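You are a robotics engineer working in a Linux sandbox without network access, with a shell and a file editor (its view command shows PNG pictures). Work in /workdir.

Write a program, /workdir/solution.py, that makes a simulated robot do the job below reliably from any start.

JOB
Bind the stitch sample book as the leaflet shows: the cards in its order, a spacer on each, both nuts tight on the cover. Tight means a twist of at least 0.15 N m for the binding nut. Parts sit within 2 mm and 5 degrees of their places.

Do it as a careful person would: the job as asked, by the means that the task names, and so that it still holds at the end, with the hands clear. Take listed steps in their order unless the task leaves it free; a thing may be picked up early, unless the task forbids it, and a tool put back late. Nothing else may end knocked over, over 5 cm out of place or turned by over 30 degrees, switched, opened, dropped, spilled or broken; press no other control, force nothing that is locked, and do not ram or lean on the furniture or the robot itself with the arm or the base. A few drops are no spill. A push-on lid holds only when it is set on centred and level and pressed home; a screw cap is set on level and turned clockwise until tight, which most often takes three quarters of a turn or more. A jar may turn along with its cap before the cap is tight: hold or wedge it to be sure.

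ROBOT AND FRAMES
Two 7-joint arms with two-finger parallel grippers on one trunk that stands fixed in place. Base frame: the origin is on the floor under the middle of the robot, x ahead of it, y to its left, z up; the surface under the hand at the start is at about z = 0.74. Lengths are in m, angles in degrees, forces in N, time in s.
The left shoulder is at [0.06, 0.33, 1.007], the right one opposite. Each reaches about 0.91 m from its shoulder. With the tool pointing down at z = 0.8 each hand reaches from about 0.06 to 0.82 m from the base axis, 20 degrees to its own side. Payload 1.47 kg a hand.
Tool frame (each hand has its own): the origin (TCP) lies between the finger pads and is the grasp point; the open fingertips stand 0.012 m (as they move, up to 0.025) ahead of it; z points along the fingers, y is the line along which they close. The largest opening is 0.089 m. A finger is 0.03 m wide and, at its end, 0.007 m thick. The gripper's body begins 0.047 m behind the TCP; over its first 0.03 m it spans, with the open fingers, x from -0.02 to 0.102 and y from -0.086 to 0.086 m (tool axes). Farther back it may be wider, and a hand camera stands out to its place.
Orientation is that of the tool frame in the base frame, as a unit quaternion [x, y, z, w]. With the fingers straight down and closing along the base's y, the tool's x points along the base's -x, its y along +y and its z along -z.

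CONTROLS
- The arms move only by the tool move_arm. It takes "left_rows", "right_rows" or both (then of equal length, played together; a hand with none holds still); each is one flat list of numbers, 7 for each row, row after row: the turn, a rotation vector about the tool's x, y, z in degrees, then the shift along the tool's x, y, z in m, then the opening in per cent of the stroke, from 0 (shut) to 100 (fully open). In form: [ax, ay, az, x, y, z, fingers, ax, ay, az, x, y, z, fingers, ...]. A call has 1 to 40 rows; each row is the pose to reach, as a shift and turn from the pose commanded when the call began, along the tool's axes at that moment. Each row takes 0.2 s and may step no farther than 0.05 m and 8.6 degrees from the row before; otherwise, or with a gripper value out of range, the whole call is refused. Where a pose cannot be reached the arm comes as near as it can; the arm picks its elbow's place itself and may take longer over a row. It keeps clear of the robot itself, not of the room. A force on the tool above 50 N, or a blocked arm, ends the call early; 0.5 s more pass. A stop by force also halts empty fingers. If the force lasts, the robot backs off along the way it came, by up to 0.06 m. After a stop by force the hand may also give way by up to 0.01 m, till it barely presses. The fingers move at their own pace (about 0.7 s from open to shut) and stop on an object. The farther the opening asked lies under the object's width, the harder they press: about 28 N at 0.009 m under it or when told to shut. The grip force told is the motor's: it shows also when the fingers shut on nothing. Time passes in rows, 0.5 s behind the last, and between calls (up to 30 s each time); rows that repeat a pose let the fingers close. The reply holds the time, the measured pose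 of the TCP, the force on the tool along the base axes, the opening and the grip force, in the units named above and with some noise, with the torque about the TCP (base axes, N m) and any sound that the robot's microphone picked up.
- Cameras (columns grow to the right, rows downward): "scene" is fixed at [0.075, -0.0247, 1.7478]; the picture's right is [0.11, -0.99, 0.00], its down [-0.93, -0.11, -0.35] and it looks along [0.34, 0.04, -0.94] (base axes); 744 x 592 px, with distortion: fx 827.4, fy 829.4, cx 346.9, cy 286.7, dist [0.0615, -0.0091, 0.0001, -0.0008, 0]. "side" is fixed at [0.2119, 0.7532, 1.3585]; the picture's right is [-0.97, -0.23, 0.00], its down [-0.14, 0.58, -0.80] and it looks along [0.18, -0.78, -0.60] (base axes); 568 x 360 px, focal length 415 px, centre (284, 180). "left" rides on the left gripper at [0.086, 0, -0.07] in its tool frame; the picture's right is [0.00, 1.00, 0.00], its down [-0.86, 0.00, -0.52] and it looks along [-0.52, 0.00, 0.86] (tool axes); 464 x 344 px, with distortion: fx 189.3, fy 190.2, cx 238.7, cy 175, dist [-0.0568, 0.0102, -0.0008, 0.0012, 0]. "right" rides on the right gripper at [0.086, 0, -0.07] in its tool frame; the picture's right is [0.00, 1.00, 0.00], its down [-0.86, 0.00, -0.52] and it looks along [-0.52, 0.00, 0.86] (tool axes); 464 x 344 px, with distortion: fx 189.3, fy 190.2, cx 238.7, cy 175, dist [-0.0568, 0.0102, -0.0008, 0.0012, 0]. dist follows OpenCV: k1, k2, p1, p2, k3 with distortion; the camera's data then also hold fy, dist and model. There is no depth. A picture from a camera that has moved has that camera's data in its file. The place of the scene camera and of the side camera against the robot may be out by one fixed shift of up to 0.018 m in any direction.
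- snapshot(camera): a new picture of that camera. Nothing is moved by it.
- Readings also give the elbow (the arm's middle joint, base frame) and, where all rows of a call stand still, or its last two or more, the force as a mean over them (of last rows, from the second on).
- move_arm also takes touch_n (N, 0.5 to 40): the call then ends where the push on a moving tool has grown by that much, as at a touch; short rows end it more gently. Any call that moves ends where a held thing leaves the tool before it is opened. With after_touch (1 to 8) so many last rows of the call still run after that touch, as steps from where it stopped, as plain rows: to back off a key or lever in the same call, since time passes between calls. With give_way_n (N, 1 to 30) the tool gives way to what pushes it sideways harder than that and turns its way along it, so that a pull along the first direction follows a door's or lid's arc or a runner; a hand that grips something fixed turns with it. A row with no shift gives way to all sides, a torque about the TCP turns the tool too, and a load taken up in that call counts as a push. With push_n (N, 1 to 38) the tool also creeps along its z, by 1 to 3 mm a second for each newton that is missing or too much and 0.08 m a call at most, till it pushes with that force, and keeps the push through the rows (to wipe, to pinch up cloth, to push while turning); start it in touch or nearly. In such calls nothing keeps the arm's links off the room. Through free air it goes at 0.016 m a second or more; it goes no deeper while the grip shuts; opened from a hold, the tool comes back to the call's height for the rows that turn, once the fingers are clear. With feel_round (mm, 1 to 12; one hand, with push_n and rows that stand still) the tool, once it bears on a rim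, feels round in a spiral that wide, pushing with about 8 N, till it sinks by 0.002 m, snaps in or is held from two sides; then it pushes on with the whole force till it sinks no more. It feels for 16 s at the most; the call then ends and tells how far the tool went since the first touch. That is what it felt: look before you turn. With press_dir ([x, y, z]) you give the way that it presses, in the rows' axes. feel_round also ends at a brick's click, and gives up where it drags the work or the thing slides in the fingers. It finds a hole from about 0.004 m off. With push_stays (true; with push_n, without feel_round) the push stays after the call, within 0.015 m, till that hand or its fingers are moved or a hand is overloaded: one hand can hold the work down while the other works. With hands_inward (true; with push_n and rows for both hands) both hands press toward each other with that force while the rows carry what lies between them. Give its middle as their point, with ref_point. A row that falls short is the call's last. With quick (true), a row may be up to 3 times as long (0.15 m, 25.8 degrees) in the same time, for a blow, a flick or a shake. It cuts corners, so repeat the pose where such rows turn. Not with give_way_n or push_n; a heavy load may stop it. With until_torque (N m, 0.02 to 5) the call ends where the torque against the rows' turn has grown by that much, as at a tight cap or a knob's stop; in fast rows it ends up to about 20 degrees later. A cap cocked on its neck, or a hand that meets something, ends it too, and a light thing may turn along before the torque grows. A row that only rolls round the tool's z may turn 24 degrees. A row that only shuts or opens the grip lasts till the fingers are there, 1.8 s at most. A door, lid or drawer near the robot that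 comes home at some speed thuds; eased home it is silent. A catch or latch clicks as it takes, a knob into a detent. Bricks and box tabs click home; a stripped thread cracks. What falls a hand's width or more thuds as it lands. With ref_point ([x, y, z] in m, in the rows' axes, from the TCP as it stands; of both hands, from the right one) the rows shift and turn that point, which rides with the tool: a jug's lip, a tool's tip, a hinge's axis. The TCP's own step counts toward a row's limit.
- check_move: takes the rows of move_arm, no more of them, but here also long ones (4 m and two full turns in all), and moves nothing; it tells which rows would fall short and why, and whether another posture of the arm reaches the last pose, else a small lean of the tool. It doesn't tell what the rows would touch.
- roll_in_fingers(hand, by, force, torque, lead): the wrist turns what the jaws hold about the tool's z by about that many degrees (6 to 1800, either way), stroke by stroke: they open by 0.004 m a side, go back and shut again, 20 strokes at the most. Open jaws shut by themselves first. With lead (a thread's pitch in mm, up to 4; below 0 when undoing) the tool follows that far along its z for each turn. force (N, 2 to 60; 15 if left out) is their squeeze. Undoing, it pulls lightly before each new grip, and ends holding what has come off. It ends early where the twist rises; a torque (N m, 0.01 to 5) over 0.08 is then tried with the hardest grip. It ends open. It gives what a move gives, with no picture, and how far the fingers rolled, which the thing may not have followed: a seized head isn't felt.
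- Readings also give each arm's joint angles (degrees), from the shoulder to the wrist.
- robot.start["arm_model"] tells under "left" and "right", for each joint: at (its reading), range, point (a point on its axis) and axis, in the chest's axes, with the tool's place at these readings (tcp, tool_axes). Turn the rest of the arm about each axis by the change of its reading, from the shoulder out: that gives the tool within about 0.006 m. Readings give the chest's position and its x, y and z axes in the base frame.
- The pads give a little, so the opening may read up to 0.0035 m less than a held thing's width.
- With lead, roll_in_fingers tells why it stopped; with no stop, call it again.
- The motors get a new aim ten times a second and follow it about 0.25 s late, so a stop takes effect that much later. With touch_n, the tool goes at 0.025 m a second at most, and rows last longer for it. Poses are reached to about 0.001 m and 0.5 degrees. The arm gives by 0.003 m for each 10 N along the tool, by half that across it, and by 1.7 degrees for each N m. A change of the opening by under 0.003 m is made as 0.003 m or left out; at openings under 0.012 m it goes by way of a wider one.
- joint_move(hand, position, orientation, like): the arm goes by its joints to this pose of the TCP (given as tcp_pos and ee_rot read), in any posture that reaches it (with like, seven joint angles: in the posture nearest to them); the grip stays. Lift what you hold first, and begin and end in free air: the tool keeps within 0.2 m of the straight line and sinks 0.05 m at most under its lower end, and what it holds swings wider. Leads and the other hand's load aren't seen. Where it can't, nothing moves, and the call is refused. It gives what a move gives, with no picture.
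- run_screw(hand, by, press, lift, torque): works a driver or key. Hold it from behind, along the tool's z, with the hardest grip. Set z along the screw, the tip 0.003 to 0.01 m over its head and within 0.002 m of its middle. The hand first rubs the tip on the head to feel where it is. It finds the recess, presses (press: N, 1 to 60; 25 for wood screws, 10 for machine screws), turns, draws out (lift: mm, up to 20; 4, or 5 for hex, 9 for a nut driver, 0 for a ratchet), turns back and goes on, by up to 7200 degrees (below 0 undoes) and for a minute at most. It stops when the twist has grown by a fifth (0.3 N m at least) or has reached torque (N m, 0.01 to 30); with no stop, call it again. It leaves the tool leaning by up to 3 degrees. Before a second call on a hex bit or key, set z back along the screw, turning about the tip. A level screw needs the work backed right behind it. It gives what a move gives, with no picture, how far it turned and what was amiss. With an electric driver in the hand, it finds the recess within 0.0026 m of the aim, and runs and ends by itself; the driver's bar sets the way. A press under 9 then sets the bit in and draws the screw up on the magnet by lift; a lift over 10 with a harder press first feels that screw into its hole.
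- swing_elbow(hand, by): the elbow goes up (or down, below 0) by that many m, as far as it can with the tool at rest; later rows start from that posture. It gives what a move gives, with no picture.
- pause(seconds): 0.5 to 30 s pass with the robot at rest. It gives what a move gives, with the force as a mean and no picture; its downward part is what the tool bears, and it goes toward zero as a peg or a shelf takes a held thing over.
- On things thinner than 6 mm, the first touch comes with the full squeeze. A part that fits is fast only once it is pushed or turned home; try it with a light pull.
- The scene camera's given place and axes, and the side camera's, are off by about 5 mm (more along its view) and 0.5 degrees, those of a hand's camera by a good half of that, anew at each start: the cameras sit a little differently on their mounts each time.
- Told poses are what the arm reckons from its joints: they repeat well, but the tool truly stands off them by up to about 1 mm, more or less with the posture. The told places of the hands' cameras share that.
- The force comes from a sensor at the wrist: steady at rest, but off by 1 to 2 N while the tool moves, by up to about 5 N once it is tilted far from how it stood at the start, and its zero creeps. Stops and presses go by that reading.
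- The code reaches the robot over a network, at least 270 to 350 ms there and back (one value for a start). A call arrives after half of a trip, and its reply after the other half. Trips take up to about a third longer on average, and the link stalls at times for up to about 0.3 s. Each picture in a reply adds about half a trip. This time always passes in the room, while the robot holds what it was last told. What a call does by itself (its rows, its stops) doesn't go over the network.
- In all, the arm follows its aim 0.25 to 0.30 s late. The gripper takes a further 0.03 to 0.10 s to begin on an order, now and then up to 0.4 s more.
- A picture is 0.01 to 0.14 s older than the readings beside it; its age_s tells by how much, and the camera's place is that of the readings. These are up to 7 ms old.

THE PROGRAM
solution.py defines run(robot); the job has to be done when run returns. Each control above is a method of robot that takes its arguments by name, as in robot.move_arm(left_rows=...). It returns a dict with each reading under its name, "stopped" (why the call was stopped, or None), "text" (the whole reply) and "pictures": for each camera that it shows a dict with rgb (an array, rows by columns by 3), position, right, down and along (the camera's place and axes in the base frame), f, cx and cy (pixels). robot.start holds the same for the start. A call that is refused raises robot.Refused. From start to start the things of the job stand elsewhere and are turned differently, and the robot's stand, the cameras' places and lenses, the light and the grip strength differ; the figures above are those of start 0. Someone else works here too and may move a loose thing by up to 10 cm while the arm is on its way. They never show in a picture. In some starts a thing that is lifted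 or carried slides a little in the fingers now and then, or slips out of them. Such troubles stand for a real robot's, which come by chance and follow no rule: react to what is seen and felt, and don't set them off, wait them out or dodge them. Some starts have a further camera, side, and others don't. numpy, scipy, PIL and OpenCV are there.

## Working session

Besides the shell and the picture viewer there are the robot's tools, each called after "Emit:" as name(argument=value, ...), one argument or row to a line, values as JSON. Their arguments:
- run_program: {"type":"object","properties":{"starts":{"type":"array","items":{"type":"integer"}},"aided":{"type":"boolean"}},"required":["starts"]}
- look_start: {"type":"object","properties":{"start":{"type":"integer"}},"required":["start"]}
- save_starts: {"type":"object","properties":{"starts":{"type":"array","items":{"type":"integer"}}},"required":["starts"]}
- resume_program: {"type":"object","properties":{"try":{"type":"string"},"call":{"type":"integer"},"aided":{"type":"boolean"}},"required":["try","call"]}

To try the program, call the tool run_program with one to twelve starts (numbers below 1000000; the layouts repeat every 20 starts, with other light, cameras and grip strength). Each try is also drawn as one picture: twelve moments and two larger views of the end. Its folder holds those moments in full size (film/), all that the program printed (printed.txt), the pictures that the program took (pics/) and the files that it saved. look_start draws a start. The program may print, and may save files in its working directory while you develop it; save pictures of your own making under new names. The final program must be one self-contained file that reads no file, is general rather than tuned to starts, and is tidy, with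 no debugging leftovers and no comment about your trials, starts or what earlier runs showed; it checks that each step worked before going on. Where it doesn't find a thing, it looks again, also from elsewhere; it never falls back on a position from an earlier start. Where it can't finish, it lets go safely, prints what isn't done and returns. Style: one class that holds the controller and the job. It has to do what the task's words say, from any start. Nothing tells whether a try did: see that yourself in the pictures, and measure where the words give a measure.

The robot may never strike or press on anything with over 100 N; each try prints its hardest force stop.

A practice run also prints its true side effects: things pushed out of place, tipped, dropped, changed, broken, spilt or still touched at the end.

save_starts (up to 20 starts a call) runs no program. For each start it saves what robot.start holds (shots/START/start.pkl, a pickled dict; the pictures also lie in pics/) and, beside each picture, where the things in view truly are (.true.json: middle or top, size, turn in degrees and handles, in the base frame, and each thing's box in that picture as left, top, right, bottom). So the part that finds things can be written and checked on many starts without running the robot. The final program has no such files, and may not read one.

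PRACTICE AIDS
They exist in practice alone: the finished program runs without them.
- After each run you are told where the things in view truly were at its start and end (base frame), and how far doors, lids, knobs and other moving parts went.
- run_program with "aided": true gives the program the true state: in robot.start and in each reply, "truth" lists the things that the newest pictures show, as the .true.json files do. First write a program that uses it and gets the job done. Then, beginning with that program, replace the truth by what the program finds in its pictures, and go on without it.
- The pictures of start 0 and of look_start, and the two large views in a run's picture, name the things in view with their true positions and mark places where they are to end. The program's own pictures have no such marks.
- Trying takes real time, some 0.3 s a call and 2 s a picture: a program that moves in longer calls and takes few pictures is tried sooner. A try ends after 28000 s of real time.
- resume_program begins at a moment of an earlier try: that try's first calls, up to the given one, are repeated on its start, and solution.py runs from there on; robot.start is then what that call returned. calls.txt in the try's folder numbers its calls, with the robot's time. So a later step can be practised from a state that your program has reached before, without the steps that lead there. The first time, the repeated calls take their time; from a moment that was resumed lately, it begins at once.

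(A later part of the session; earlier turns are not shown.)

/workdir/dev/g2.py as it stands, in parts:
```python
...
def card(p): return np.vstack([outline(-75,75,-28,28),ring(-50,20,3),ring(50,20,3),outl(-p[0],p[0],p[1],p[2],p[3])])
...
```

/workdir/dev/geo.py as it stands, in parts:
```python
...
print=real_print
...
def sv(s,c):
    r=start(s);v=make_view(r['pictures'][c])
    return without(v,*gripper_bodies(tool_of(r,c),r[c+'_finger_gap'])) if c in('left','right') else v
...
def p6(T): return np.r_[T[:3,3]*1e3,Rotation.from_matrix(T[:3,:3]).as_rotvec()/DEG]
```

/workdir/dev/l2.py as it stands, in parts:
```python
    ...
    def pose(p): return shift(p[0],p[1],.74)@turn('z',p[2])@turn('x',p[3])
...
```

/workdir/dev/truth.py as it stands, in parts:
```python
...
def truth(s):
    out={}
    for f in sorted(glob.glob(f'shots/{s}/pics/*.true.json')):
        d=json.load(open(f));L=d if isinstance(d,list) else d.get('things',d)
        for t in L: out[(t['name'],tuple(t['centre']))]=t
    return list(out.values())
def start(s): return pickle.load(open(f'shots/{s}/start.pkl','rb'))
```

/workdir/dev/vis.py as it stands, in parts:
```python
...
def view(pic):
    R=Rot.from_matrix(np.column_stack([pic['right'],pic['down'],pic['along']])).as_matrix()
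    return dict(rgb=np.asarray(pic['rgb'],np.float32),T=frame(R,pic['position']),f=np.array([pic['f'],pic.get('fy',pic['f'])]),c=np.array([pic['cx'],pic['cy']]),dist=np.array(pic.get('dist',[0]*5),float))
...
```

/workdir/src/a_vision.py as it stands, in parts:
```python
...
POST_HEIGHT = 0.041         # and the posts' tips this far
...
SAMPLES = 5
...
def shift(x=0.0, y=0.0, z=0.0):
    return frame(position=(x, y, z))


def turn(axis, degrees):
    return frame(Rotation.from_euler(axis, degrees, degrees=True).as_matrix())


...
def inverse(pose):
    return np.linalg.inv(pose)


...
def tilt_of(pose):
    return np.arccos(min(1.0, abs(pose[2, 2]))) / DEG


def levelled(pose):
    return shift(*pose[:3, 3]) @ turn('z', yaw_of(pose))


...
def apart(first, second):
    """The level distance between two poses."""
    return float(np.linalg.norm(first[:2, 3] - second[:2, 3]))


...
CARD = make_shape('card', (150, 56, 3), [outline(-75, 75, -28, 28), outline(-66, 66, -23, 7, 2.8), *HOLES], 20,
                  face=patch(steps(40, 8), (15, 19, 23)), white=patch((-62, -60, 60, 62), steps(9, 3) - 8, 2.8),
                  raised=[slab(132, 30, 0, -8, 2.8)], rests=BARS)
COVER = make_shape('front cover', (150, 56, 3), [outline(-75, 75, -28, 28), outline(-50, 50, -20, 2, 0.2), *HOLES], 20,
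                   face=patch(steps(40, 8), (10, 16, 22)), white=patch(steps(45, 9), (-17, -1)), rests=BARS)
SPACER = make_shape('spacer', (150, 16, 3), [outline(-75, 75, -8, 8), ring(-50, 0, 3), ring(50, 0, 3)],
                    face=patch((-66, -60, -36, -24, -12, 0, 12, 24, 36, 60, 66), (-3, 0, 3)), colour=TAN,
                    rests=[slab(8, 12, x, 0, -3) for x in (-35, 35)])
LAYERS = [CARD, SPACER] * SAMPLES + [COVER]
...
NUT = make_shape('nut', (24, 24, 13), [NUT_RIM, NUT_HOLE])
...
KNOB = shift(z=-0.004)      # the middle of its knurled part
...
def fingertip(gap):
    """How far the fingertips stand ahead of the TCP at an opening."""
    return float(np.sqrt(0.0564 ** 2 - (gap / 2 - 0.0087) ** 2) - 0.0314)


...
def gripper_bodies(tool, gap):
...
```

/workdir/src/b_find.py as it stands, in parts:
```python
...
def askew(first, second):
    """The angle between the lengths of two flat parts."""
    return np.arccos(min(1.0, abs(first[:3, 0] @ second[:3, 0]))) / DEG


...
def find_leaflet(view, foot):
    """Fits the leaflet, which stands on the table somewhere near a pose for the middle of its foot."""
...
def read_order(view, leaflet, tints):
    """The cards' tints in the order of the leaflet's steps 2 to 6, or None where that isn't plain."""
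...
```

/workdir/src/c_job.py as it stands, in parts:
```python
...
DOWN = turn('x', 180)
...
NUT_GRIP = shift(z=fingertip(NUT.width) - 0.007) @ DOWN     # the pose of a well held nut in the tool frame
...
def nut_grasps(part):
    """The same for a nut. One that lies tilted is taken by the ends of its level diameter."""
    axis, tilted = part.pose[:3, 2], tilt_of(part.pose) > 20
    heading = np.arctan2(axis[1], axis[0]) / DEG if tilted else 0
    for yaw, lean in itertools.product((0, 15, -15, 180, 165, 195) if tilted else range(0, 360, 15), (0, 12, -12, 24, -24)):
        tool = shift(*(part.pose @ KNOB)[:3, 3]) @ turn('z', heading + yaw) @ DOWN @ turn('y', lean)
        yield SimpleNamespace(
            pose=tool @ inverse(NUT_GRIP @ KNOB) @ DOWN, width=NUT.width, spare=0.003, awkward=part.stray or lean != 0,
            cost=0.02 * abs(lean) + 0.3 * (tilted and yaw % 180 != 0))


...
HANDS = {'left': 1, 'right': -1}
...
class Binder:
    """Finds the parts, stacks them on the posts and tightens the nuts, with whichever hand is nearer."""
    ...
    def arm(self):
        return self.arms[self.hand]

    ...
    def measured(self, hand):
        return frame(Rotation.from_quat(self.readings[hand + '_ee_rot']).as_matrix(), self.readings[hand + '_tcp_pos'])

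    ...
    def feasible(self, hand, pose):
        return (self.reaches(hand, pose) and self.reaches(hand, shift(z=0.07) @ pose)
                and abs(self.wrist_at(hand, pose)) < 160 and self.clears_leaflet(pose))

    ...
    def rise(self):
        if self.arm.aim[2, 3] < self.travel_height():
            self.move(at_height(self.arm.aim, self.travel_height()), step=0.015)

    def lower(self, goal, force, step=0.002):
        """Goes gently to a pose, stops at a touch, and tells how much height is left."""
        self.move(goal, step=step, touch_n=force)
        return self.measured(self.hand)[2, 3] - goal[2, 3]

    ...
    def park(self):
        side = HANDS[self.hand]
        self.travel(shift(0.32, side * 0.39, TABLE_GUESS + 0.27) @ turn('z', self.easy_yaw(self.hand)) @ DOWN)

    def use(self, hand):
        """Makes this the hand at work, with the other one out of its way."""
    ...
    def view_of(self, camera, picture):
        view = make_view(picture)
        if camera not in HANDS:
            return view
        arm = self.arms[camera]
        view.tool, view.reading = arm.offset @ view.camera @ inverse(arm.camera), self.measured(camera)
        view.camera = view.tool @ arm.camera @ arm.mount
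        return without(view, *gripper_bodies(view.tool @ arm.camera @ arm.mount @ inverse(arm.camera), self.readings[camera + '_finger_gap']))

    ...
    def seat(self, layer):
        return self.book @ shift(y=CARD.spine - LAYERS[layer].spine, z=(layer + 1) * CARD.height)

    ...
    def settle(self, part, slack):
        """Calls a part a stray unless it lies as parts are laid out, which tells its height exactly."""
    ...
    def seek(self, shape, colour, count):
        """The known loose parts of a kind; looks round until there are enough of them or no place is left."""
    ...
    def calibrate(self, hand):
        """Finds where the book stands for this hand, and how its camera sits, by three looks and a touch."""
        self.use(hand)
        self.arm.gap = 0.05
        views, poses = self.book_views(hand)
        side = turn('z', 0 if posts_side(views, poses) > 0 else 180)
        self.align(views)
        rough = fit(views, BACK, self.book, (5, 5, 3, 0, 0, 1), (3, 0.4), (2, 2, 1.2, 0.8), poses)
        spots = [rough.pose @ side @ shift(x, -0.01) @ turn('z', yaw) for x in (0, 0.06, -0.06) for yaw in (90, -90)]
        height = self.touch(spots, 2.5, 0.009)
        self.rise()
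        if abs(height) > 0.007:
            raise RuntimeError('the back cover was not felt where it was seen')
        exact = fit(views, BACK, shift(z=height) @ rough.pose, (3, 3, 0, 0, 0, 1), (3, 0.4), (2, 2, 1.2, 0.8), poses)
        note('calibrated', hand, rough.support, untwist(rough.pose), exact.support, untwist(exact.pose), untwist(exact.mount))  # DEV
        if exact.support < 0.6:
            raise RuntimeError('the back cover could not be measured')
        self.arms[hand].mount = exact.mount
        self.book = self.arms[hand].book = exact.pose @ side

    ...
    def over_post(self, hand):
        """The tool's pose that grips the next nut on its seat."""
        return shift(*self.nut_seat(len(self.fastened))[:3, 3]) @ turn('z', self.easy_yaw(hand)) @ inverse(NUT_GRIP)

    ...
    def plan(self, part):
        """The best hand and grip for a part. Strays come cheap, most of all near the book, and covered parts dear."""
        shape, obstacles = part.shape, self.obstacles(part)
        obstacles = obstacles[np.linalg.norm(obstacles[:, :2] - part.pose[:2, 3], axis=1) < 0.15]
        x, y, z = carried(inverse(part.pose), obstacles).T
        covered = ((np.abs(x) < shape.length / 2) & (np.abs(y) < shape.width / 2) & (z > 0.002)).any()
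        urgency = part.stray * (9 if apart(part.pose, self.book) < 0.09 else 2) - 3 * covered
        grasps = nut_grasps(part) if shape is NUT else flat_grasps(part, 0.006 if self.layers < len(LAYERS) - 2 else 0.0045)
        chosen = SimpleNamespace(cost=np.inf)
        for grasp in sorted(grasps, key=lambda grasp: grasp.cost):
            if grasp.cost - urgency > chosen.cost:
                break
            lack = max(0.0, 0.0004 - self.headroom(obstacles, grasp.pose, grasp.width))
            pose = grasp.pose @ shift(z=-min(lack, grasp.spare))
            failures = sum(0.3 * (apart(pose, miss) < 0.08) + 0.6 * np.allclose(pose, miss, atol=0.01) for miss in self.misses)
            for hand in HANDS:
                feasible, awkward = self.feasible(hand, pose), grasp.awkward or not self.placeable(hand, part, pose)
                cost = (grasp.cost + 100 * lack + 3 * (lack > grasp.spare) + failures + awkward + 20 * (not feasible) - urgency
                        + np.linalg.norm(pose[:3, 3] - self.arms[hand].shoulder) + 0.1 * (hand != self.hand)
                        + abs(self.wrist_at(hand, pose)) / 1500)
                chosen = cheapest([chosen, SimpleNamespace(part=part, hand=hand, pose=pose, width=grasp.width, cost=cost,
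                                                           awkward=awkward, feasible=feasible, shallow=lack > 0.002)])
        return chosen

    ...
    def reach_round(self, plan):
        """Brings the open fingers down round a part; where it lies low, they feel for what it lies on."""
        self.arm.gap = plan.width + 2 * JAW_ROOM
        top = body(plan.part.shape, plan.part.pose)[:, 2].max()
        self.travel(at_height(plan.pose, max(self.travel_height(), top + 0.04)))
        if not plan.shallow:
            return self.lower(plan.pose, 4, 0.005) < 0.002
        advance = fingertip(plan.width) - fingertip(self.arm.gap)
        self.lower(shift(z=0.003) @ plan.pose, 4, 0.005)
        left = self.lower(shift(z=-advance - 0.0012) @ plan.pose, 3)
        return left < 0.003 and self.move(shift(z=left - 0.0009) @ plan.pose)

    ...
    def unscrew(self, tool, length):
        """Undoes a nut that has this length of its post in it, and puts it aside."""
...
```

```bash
        """Grips a part and lifts it; tells whether it is held fit to go to its place."""
        part = plan.part
        if not self.reach_round(plan):
            part.stray = True
            self.misses.append(plan.pose)
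            self.rise()
            return False
        self.fingers(max(0.0, plan.width - SQUEEZE))
        if plan.awkward and self.reading('grip_force') < 3:
            self.fingers(0)
        self.forget(part)
        self.held = SimpleNamespace(shape=part.shape, tint=part.tint, grip=inverse(self.arm.aim) @ part.pose,
                                    gap=self.reading('finger_gap') if plan.awkward else plan.width - 0.001)
        fit_to_place = not plan.awkward
        if fit_to_place and part.shape is NUT and self.holds():
            self.held.grip = shift(z=self.held.grip[2, 3]) @ DOWN
            fit_to_place = self.nut_slip(self.look()) < 0.006
        if self.holds():
            self.rise()
        if not self.holds():
            self.misses.append(plan.pose)
        elif fit_to_place:
            return True
        self.put_aside()
        return False

    def let_go(self):
        """Opens the fingers, and notes where the part should be."""
        held, self.held = self.held, None
        self.loose.append(SimpleNamespace(shape=held.shape, tint=held.tint, pose=self.arm.aim @ held.grip, stray=True))
        self.fingers(held.shape.width + 2 * JAW_ROOM)

    def free_place(self):
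        """A tool pose that stands the held part on a clear patch of the board, leaning so that it falls the right way up."""
        shape, grip, obstacles, options = self.held.shape, self.held.grip, self.obstacles(), []
        if shape is NUT:
            lean = turn('y', np.clip(np.arcsin(grip[0, 2]) / DEG, -24, 24))
        else:
            lean = turn('x', np.copysign(25, -grip[1, 2]) if self.held.gap < 0.006 else 0)
        for x, y, yaw in itertools.product(steps(0.2, 0.02), np.arange(-0.16, 0.05, 0.04), range(0, 360, 90)):
            spot = self.book @ shift(x, y, -BOARD_DEPTH) @ turn('z', yaw)
            corners = body(shape, spot @ DOWN @ lean @ grip)
            tool = shift(*spot[:3, 3] - (*corners.mean(0)[:2], corners[:, 2].min())) @ spot @ DOWN @ lean
            along, across, _ = np.abs(carried(inverse(spot), obstacles)).T
            crowd = ((along < shape.length / 2 + 0.014) & (across < shape.width / 2 + 0.022)).sum()
            cost = (min(crowd, 1) + crowd / 500 + 500 * np.ptp(self.floor(body(shape, spot, 0.005)))
                    + 20 * (not self.feasible(self.hand, tool)) + apart(tool, self.arm.aim) + apart(tool, self.book)
                    + abs(self.wrist_at(self.hand, tool)) / 1500)
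            options.append(SimpleNamespace(pose=tool, cost=cost))
        return cheapest(options).pose

    def put_aside(self):
        """Lays the part down clear of the others if it is still in the fingers; else notes where it was lost."""
        if self.holds():
            self.rise()
            goal = self.free_place()
            note('aside', untwist(inverse(self.book) @ goal @ self.held.grip))  # DEV
            if self.travel(at_height(goal, max(self.travel_height(), goal[2, 3] + 0.03))):
                self.lower(shift(z=-0.008) @ goal, 3, 0.004)
        self.let_go()
        self.rise()

    # ------------------------------------------------------------ stacking

    def see_held(self, view):
        """Measures how the held flat part sits in the fingers, and gives its pose, or None if it is gone."""
        shape, pose = self.held.shape, view.tool @ self.held.grip
        slack = (2, 1, 1, 0.5 if shape is SPACER else 1.5, 2, 1)
        found = fit([view], shape, pose, slack, reaches=(2, 1.5, 1, 0.8))
        if found.support < 0.8:
            guesses = likeliest([view], shape, variations(pose, x=steps(30, 2), z=steps(4, 2), pitch=steps(30, 2)), 4)
            other = best(fit([view], shape, guess, slack, reaches=(2, 1.5, 1, 0.8)) for guess in guesses)
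            found = other if other.support > found.support + 0.08 else found
        note('held', shape.name, round(found.support, 2), untwist(inverse(pose) @ found.pose), untwist(found.pose))  # DEV
        if found.support < 0.45 or not self.holds():
            return None
        self.held.grip = inverse(view.tool) @ found.pose
        return found.pose

    def tool_for(self, part_pose):
        return part_pose @ inverse(self.held.grip)

    def sight_book(self, view):
        """The book's pose by the corners of its jig, seen past the held part. If the board has moved, that is noted."""
        stack = body(CARD, self.book @ shift(z=(self.layers + 1) * CARD.height), 0.001, (self.layers + 1) * CARD.height)
        view = without(view, body(self.held.shape, view.tool @ self.held.grip, 0.001), stack)
        found = fit([view], JIG, self.book, (0.3, 0.3, 0, 0, 0, 0.05), reaches=(2, 1.2, 0.8))
        if found.support < 0.6:
            guesses = likeliest([view], JIG, variations(self.book, steps(12, 1.5), steps(12, 1.5), yaw=steps(3, 0.75)), 4)
            other = best(fit([view], JIG, guess, (2, 2, 0, 0, 0, 0.5), reaches=(1.5, 1.2, 0.8)) for guess in guesses)
            found = other if other.support > found.support + 0.15 else found
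        note('jig', round(found.support, 2), untwist(inverse(self.book) @ found.pose))  # DEV
        if found.support < 0.5:
            return self.book
        if apart(found.pose, self.book) > 0.0012:
            for arm in self.arms.values():
                arm.book = found.pose @ inverse(self.book) @ arm.book
            self.book = self.arm.book
        return found.pose

    def thread_on(self):
        """Brings the held part down the posts and lets it go; tells whether it got there."""
        shape = self.held.shape
        on_book = inverse(self.book) @ min(self.seats(), key=lambda seat: (
            not self.feasible(self.hand, self.tool_for(seat)), abs(self.wrist_at(self.hand, self.tool_for(seat)))))
        clear = POST_HEIGHT + shape.height - on_book[2, 3]
        for dx, dy in ((0, 0), (0, 0), (0, 1.2), (0, -1.2), (1.2, 0), (-1.2, 0)):
            view = self.look_from(self.tool_for(self.book @ shift(0, -0.012, clear + 0.016) @ on_book))
            if self.see_held(view) is None or tilt_of(self.held.grip) > 22:
                break
            seat = self.sight_book(view) @ shift(dx * MM, dy * MM) @ on_book
            self.move(*(self.tool_for(shift(z=clear + gap) @ seat) for gap in (0.014, 0.005)), step=0.005)
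            if self.holds() and self.descend(shift(z=clear - 0.0055) @ seat, 0.0015):
                pose = self.see_held(self.look())
                if pose is not None and tilt_of(pose) < 3 and pose[2, 3] < seat[2, 3] + clear - 0.003 and apart(pose, seat) < 0.003:
                    self.descend(shift(z=self.standoff(seat)) @ seat, 0.002)
                    self.let_go()
                    self.rise()
                    return True
            self.rise()
            if not self.holds():
                break
        self.put_aside()
        return False

    def descend(self, part_pose, tolerance):
        """Lowers the held part to a pose; a rub on the posts may take a second, firmer go."""
        goal = shift(z=part_pose[2, 3] - (self.arm.aim @ self.held.grip)[2, 3]) @ self.arm.aim
        return any(self.holds() and self.lower(goal, force) < tolerance for force in (3, 4, 6))

    def standoff(self, seat):
        """How far over its seat the held part is when the fingertips meet what lies there."""
        shape = self.held.shape
        tips = carried(self.tool_for(seat), box((-0.015, 0.015), (0,), (fingertip(shape.width),)))
        return max(0.0, seat[2, 3] - (0 if shape is SPACER else shape.height) - tips[:, 2].min()) + 0.0003

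    def on_posts(self, part):
        seat = self.seat(self.layers) @ shift(y=LAYERS[self.layers].spine - part.shape.spine)
        return apart(seat, part.pose) < 0.005 and askew(seat, part.pose) < 20

    def press_home(self):
        """Presses on the newest part beside the posts, rubbing it about if it hangs; tells whether it sits at its height."""
        spine = self.seat(self.layers) @ shift(y=LAYERS[self.layers].spine + 0.004)
        for x in (0,) if self.layers < len(LAYERS) - 2 else (0.028, -0.028):
            spots = [spine @ shift(x) @ turn('z', yaw) for yaw in range(0, 360, 90)]
            high = self.touch(sorted(spots, key=lambda spot: abs(wrapped(yaw_of(spot) - yaw_of(self.arm.aim)))), 4, 0.002)
            for _ in range(3):
                note('pressed', self.layers, x, high * 1e3)  # DEV
                if high < 0.001:
                    break
                bearing = shift(z=-0.0012) @ self.arm.aim
                self.move(*(shift(dx * MM, dy * MM) @ bearing for dx, dy in ((1, 1), (-1, 1), (-1, -1), (1, -1), (0, 0))), step=0.001)
                high = self.lower(at_height(bearing, spine[2, 3] + fingertip(0) - 0.002), 5) - 0.002
            self.rise()
            if abs(high) > 0.0014:
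                return False
        return True

    def lay(self, colour):
        """Puts the next flat part on the posts."""
        shape = LAYERS[self.layers]
        count = SAMPLES - self.layers // 2 if shape is SPACER else 1
        for _ in range(ATTEMPTS):
            plan = self.locate(shape, colour, count)
            if plan and (self.on_posts(plan.part) and self.press_home()
                         or self.take(plan) and self.thread_on() and self.press_home()):
                self.loose = [part for part in self.loose if not self.on_posts(part)]
                self.layers, self.misses = self.layers + 1, []
                return
        raise RuntimeError(f'a {shape.name} would not go onto the posts')

    # ------------------------------------------------------------ the nuts

    def nut_slip(self, view):
        """Measures the held nut by its hole, and tells how far that is from where it was thought to be."""
        before = view.tool @ self.held.grip
        found = find_hole(view, before) if self.holds() else None
        note('nut', found is not None and untwist(inverse(before) @ found))  # DEV
        if found is None:
            return np.inf
        self.held.grip = inverse(view.tool) @ found
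        return apart(before, found)

    def set_nut(self):
        """Sets the held nut on the next post's tip and lets it go. Gives the tool's pose round it, or None."""
        for dx, dy in ((0, 0), (0, 0), (1.3, 0), (-1.3, 0), (0, 1), (0, -1)):
            tool = self.over_post(self.hand)
            view = self.look_from(at_height(tool @ shift(x=-self.arm.camera[0, 3]), self.travel_height() + 0.008))
            if self.nut_slip(view) > 0.0005:
                break
            guess = at_height(shift(*tool[:3, 3]), self.book[2, 3] + POST_HEIGHT)
            tip = find_post(view, guess)
            note('post', tip is not None and untwist(inverse(guess) @ tip))  # DEV
            if tip is None:
                tip = self.sight_book(view) @ shift(POSTS[len(self.fastened)], COVER.spine, POST_HEIGHT)
            bottom = (tool @ self.held.grip @ shift(z=-NUT.height))[:3, 3]
            goal = shift(*tip[:3, 3] - bottom) @ tool @ shift(dx * MM, dy * MM)
            self.move(at_height(goal, self.arm.aim[2, 3]))
            self.move(shift(z=0.005) @ goal, step=0.005)
            if any(self.holds() and self.lower(shift(z=-PILOT - 0.001) @ goal, force, 0.0012) < 0.0027 for force in (3, 5)):
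                if self.nut_slip(self.look()) > 0.001:
                    break
                self.let_go()
                tool = shift(*tip[:2, 3] - tool[:2, 3]) @ tool
                self.move(shift(z=tip[2, 3] - PILOT - self.seat(len(LAYERS) - 1)[2, 3]) @ tool)
                return tool
            self.rise()
        self.put_aside()
        return None

    def stroke(self, degrees, squeeze, sink=0.0, **options):
        """Winds the open hand back, grips the nut and turns it (clockwise above zero); tells whether a twist stopped it."""
        self.fingers(NUT.width + 0.012) if False else None  # DEV
        self.arm.gap, way = NUT.width + 0.012, np.sign(degrees)
        self.roll(way * min(168 - abs(degrees) - way * self.wrist(self.hand), -1.0))
        self.arm.gap = NUT.width - squeeze
        self.roll(degrees, sink + PITCH * degrees / 360, **options)
        note('stroke', self.wrist(self.hand), self.readings['stopped'])  # DEV
        return 'torque' in (self.readings['stopped'] or '')

    def has_nut(self):
        return abs(self.reading('finger_gap') - NUT.width) < 0.0038

    def tighten(self):
        """Turns the nut slowly with a firm grip; tells whether the twist came up to the mark."""
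        return any(self.stroke(110, 0.012, rate=3, until_torque=TIGHT) for _ in range(4))

    def leave_nut(self):
        self.fingers(NUT.width + 0.016)
        self.rise()

    def regrip(self, tool):
        """Brings the open fingers round a nut that is on its post."""
        self.arm.gap = NUT.width + 0.016
        self.travel(shift(z=0.014) @ tool)
        return self.lower(tool, 4, 0.004) < 0.002

    def screw_down(self, tool):
        """Runs the nut between the open fingers down and tightens it; tells whether it is tight on the cover.
        One that stays high is taken off again."""
        hand, tight = self.hand, False
        for count in range(12):
            tight = self.stroke(336, 0.006, 0.0008 * (count == 0), until_torque=0.1) and self.tighten()
            if tight or not self.has_nut():
                break
        there = self.has_nut()
        self.leave_nut()
        if not there:
            return False
        high = self.touch([tool @ NUT_GRIP], 3, 0.002)
        self.rise()
        note('nut height', high * 1e3, tight)  # DEV
        if tight and abs(high) < 0.0014:
            self.fastened.append((hand, inverse(self.book) @ tool))
            return True
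        self.unscrew(shift(z=high) @ tool, POST_HEIGHT - len(LAYERS) * CARD.height - high)
        return False

    def unscrew(self, tool, length):
        """Undoes a nut that has this length of its post in it, and puts it aside."""
        self.loose = [part for part in self.loose if apart(part.pose, tool) > 0.01]
        stuck = not self.regrip(tool)
        for _ in range(int(max(0.0, length - PILOT) / PITCH * 1.2) + 2):
            stuck = stuck or self.stroke(-336, 0.012, until_torque=0.8)
        if stuck:
            raise RuntimeError('a nut is stuck on its post')
        self.held = SimpleNamespace(shape=NUT, tint=None, grip=NUT_GRIP, gap=NUT.width - 0.001)
        self.put_aside()

    def fasten(self):
        """Puts a nut on the next post and tightens it."""
        for _ in range(ATTEMPTS):
            plan = self.locate(NUT, None, len(POSTS) - len(self.fastened))
            tool = self.set_nut() if plan and self.take(plan) else None
            if tool is not None and self.screw_down(tool):
                self.loose, self.misses = [part for part in self.loose if apart(part.pose, tool) > 0.01], []
                return
        raise RuntimeError('a nut would not go down its post')

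    def retighten(self):
        """Tries the first nut again, now that the second has drawn the stack together."""
        hand, tool = self.fastened[0]
        self.use(hand)
        if not (self.regrip(self.book @ tool) and self.tighten()):
            raise RuntimeError('the first nut did not come tight again')
        self.leave_nut()

    # ------------------------------------------------------------ the job

    def bind(self):
        views = [self.view_of(camera, self.readings['pictures'][camera]) for camera in ('scene', *HANDS)]
        self.find_book(views)
        self.to_do.pop(0)
        order = self.read_leaflet(views)
        self.to_do.pop(0)
        note('order', np.round(order, 2).tolist())  # DEV
        for hand in sorted(HANDS, key=lambda hand: hand != self.hand):
            self.calibrate(hand)
        for view in views:
            self.survey([view], NUT)
        self.order = order  # DEV
        stage('ready', self)  # DEV
        for layer, shape in enumerate(LAYERS):
            self.lay(order[layer // 2] if shape is CARD else None)
            self.to_do.pop(0)
        stage('stacked', self)  # DEV
        for step in (self.fasten, self.fasten, self.retighten):
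            step()
            self.to_do.pop(0)

    def clear_away(self):
        """Leaves nothing in the hand, and takes it out of the way."""
        if self.held:
            self.put_aside()
        if self.hand:
            self.fingers(min(STROKE, self.reading('finger_gap') + 0.012))
            self.rise()
            self.park()

    def run(self):
        try:
            self.bind()
        except (RuntimeError, self.robot.Refused) as trouble:
            print(f'Stopped because {trouble}. Not done: {", ".join(self.to_do)}.')
        else:
            print('The book is bound and both nuts are tight.')
        self.clear_away()


def run(robot):
    Binder(robot).run()
E
cat /tmp/head.py /tmp/mid.py /tmp/ready.py /tmp/tail.py > src/c_job.py
sed -i '/if False else None  # DEV/d; s/self.before_leaflet(view)/self.uncluttered(view)/; s/self.survey(earlier, shape)/self.survey([earlier], shape)/; s/self.seek(CARD, count=SAMPLES)/self.seek(CARD, None, SAMPLES)/' src/c_job.py; ./build.sh dev ''; sed -n '/def read_leaflet/,/def book_views/p' src/c_job.py
```

```text
1694 solution.py
    def read_leaflet(self, views):
        """The cards' tints in the leaflet's order."""
        for view in self.leaflet_views(views):
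            for earlier, shape in itertools.product(views, (CARD, COVER, SPACER)):
                self.survey([earlier], shape)
            order = read_order(view, self.leaflet, np.array([card.tint for card in self.seek(CARD, None, SAMPLES)]))
            if order is not None:
                return order
        raise RuntimeError('the leaflet could not be read')

    def book_views(self, hand):
```

```bash
cd /workdir; cat > /tmp/p.py <<'E'
s=open('src/c_job.py').read()
def rep(a,b):
    global s
    assert s.count(a)==1,(s.count(a),a)
    s=s.replace(a,b)
rep("*gripper_bodies(view.tool @ arm.camera @ arm.mount @ inverse(arm.camera), self.readings","*gripper_bodies(view.tool, self.readings")
rep("""            order = read_order(view, self.leaflet, np.array([card.tint for card in self.seek(CARD, None, SAMPLES)]))
""","""            cards = self.seek(CARD, None, SAMPLES)
            if len(cards) < SAMPLES:
                raise RuntimeError('a card is nowhere to be seen')
            order = read_order(view, self.leaflet, np.array([card.tint for card in cards]))
""")
rep("""        self.rise()
        if abs(height) > 0.007:""","""        self.rise()
        self.use(hand)
        if abs(height) > 0.007:""")
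rep("""        self.arms[hand].mount = exact.mount
        self.book = self.arms[hand].book = exact.pose @ side""","""        self.arm.mount = exact.mount
        self.book = self.arm.book = exact.pose @ side""")
rep("pose=tool @ inverse(NUT_GRIP @ KNOB) @ DOWN,","pose=tool @ shift(z=-(NUT_GRIP @ KNOB)[2, 3]),")
rep("grip=inverse(self.arm.aim) @ part.pose,","grip=inverse(self.measured(self.hand)) @ part.pose,")
rep("""            self.rise()
            self.park()
            self.hand = hand""","""            self.park()
            self.hand = hand""")
rep("""            failures = sum(0.3 * (apart(pose, miss) < 0.08) + 0.6 * np.allclose(pose, miss, atol=0.01) for miss in self.misses)
""","""            failures = sum(0.3 * (apart(pose, miss) < 0.08) + 0.4 * (apart(pose, miss) < 0.008 and askew(pose, miss) < 9)
                           for miss in self.misses)
""")
rep("return self.lower(plan.pose, 4, 0.005) < 0.002","return self.lower(plan.pose, 4, 0.005) < 0.0025")
rep("""        self.unscrew(shift(z=high) @ tool, POST_HEIGHT - len(LAYERS) * CARD.height - high)
""","""        if high > -0.0014:
            self.unscrew(shift(z=high) @ tool, POST_HEIGHT - len(LAYERS) * CARD.height - high)
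""")
open('src/c_job.py','w').write(s)
E
python3 /tmp/p.py
cat > dev/pl.py <<'E'
exec(open('/workdir/dev/geo.py').read())
N={'sample card':CARD,'front cover':COVER,'spacer strip':SPACER,'binding nut':NUT}
for s in map(int,sys.argv[1:]):
    T=truth(s);r=start(s);b=Binder(SimpleNamespace(start=r));bc=[t for t in T if t['name']=='back cover'][0]
    b.book=shift(*bc['centre'][:2],0.749)@turn('z',-90);b.hand='left'
    b.leaflet=find_leaflet(sv(s,'scene'),shift(*bc['centre'][:2],0.74)@shift(0.14)@turn('z',-90)).pose
    for t in T:
        if t['name'] in N:
            sh=N[t['name']];p=shift(*t['centre'][:2],0.758)@turn('z',t['yaw'])
            if sh is NUT: p=shift(*t['centre'])@turn('y',t['tilt']*(t['tilt']>20))@shift(z=0.0065)
            f=SimpleNamespace(shape=sh,pose=p,tint=None);b.settle(f,0.003);b.loose.append(f)
    out=[];t0=time.time()
    for f in b.loose:
        b.layers={'card':8,'spacer':9,'front cover':10,'nut':11}[f.shape.name]
        p=b.plan(f);d=p6(inverse(levelled(f.pose))@p.pose@DOWN);lean=tilt_of(p.pose)
        if p.awkward or not p.feasible or p.shallow or lean>1 or f.shape is NUT or abs(d[0])>3: out.append('%s %s%s%s%s l%.0f c%.1f'%(f.shape.name[:3],p.hand[0],'A'*bool(p.awkward),'!'*(not p.feasible),'S'*bool(p.shallow),lean,p.cost)+(' x%.0f'%d[0] if abs(d[0])>3 and f.shape is not NUT else ''))
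    b.layers=11
    ov=''.join(str(int(b.feasible(h,b.over_post(h)))) for b.fastened in ([],[0]) for h in HANDS)
    pr=''.join(str(sum(b.feasible(h,b.seat(10)@shift(0,0.024)@turn('z',y)@DOWN@shift(z=-fingertip(0))) for y in range(0,360,90))) for h in HANDS)
    print(s,ov,pr,*out,'%.1fs'%(time.time()-t0),sep=' | ')
E
python3 dev/pl.py $(seq 0 19)
```

```text
0 | 1111 | 44 | nut lA l0 c-0.4 | nut r l0 c0.5 | 0.4s
1 | 1111 | 44 | nut l l0 c0.8 | nut r l0 c0.7 | 0.4s
2 | 0111 | 43 | nut lA l0 c-0.3 | nut r l0 c0.5 | 0.4s
3 | 1111 | 44 | nut l l0 c0.6 | nut rA l0 c-0.5 | 0.4s
4 | 1111 | 43 | nut lA l0 c-0.4 | nut r l0 c0.5 | 0.3s
5 | 1111 | 43 | nut lA l0 c-0.3 | nut r l0 c0.5 | 0.3s
6 | 0111 | 43 | nut rA l0 c0.1 | nut r l0 c0.7 | 0.3s
7 | 1111 | 43 | nut l l0 c0.7 | nut rA l0 c-0.3 | 0.4s
8 | 1111 | 44 | nut l l0 c0.7 | nut l l0 c0.5 | 0.4s
9 | 1111 | 43 | nut lAS l24 c3.6 | nut r l0 c0.7 | 0.4s
10 | 1111 | 44 | nut lA l0 c-0.3 | nut r l0 c0.7 | 0.4s
11 | 1111 | 44 | nut l l0 c0.8 | nut r l0 c0.7 | 0.4s
12 | 1111 | 44 | nut lA l0 c-7.2 | nut r l0 c0.8 | 0.4s
13 | 1111 | 44 | nut lA l12 c1.9 | nut r l0 c0.7 | 0.3s
14 | 0101 | 03 | car l l6 c1.1 x-26 | nut r l0 c0.8 | nut r l0 c0.7 | 0.4s
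15 | 1111 | 44 | nut l l0 c0.8 | nut rA l0 c-0.3 | 0.3s
16 | 1111 | 43 | nut l l0 c0.7 | nut r l0 c0.6 | 0.4s
17 | 1110 | 40 | nut l l0 c0.7 | nut r l0 c0.9 | 0.4s
18 | 1110 | 44 | nut lA l12 c0.2 | nut r l0 c0.8 | 0.4s
19 | 1111 | 43 | nut lA l0 c-0.3 | nut r l0 c0.5 | 0.3s
```

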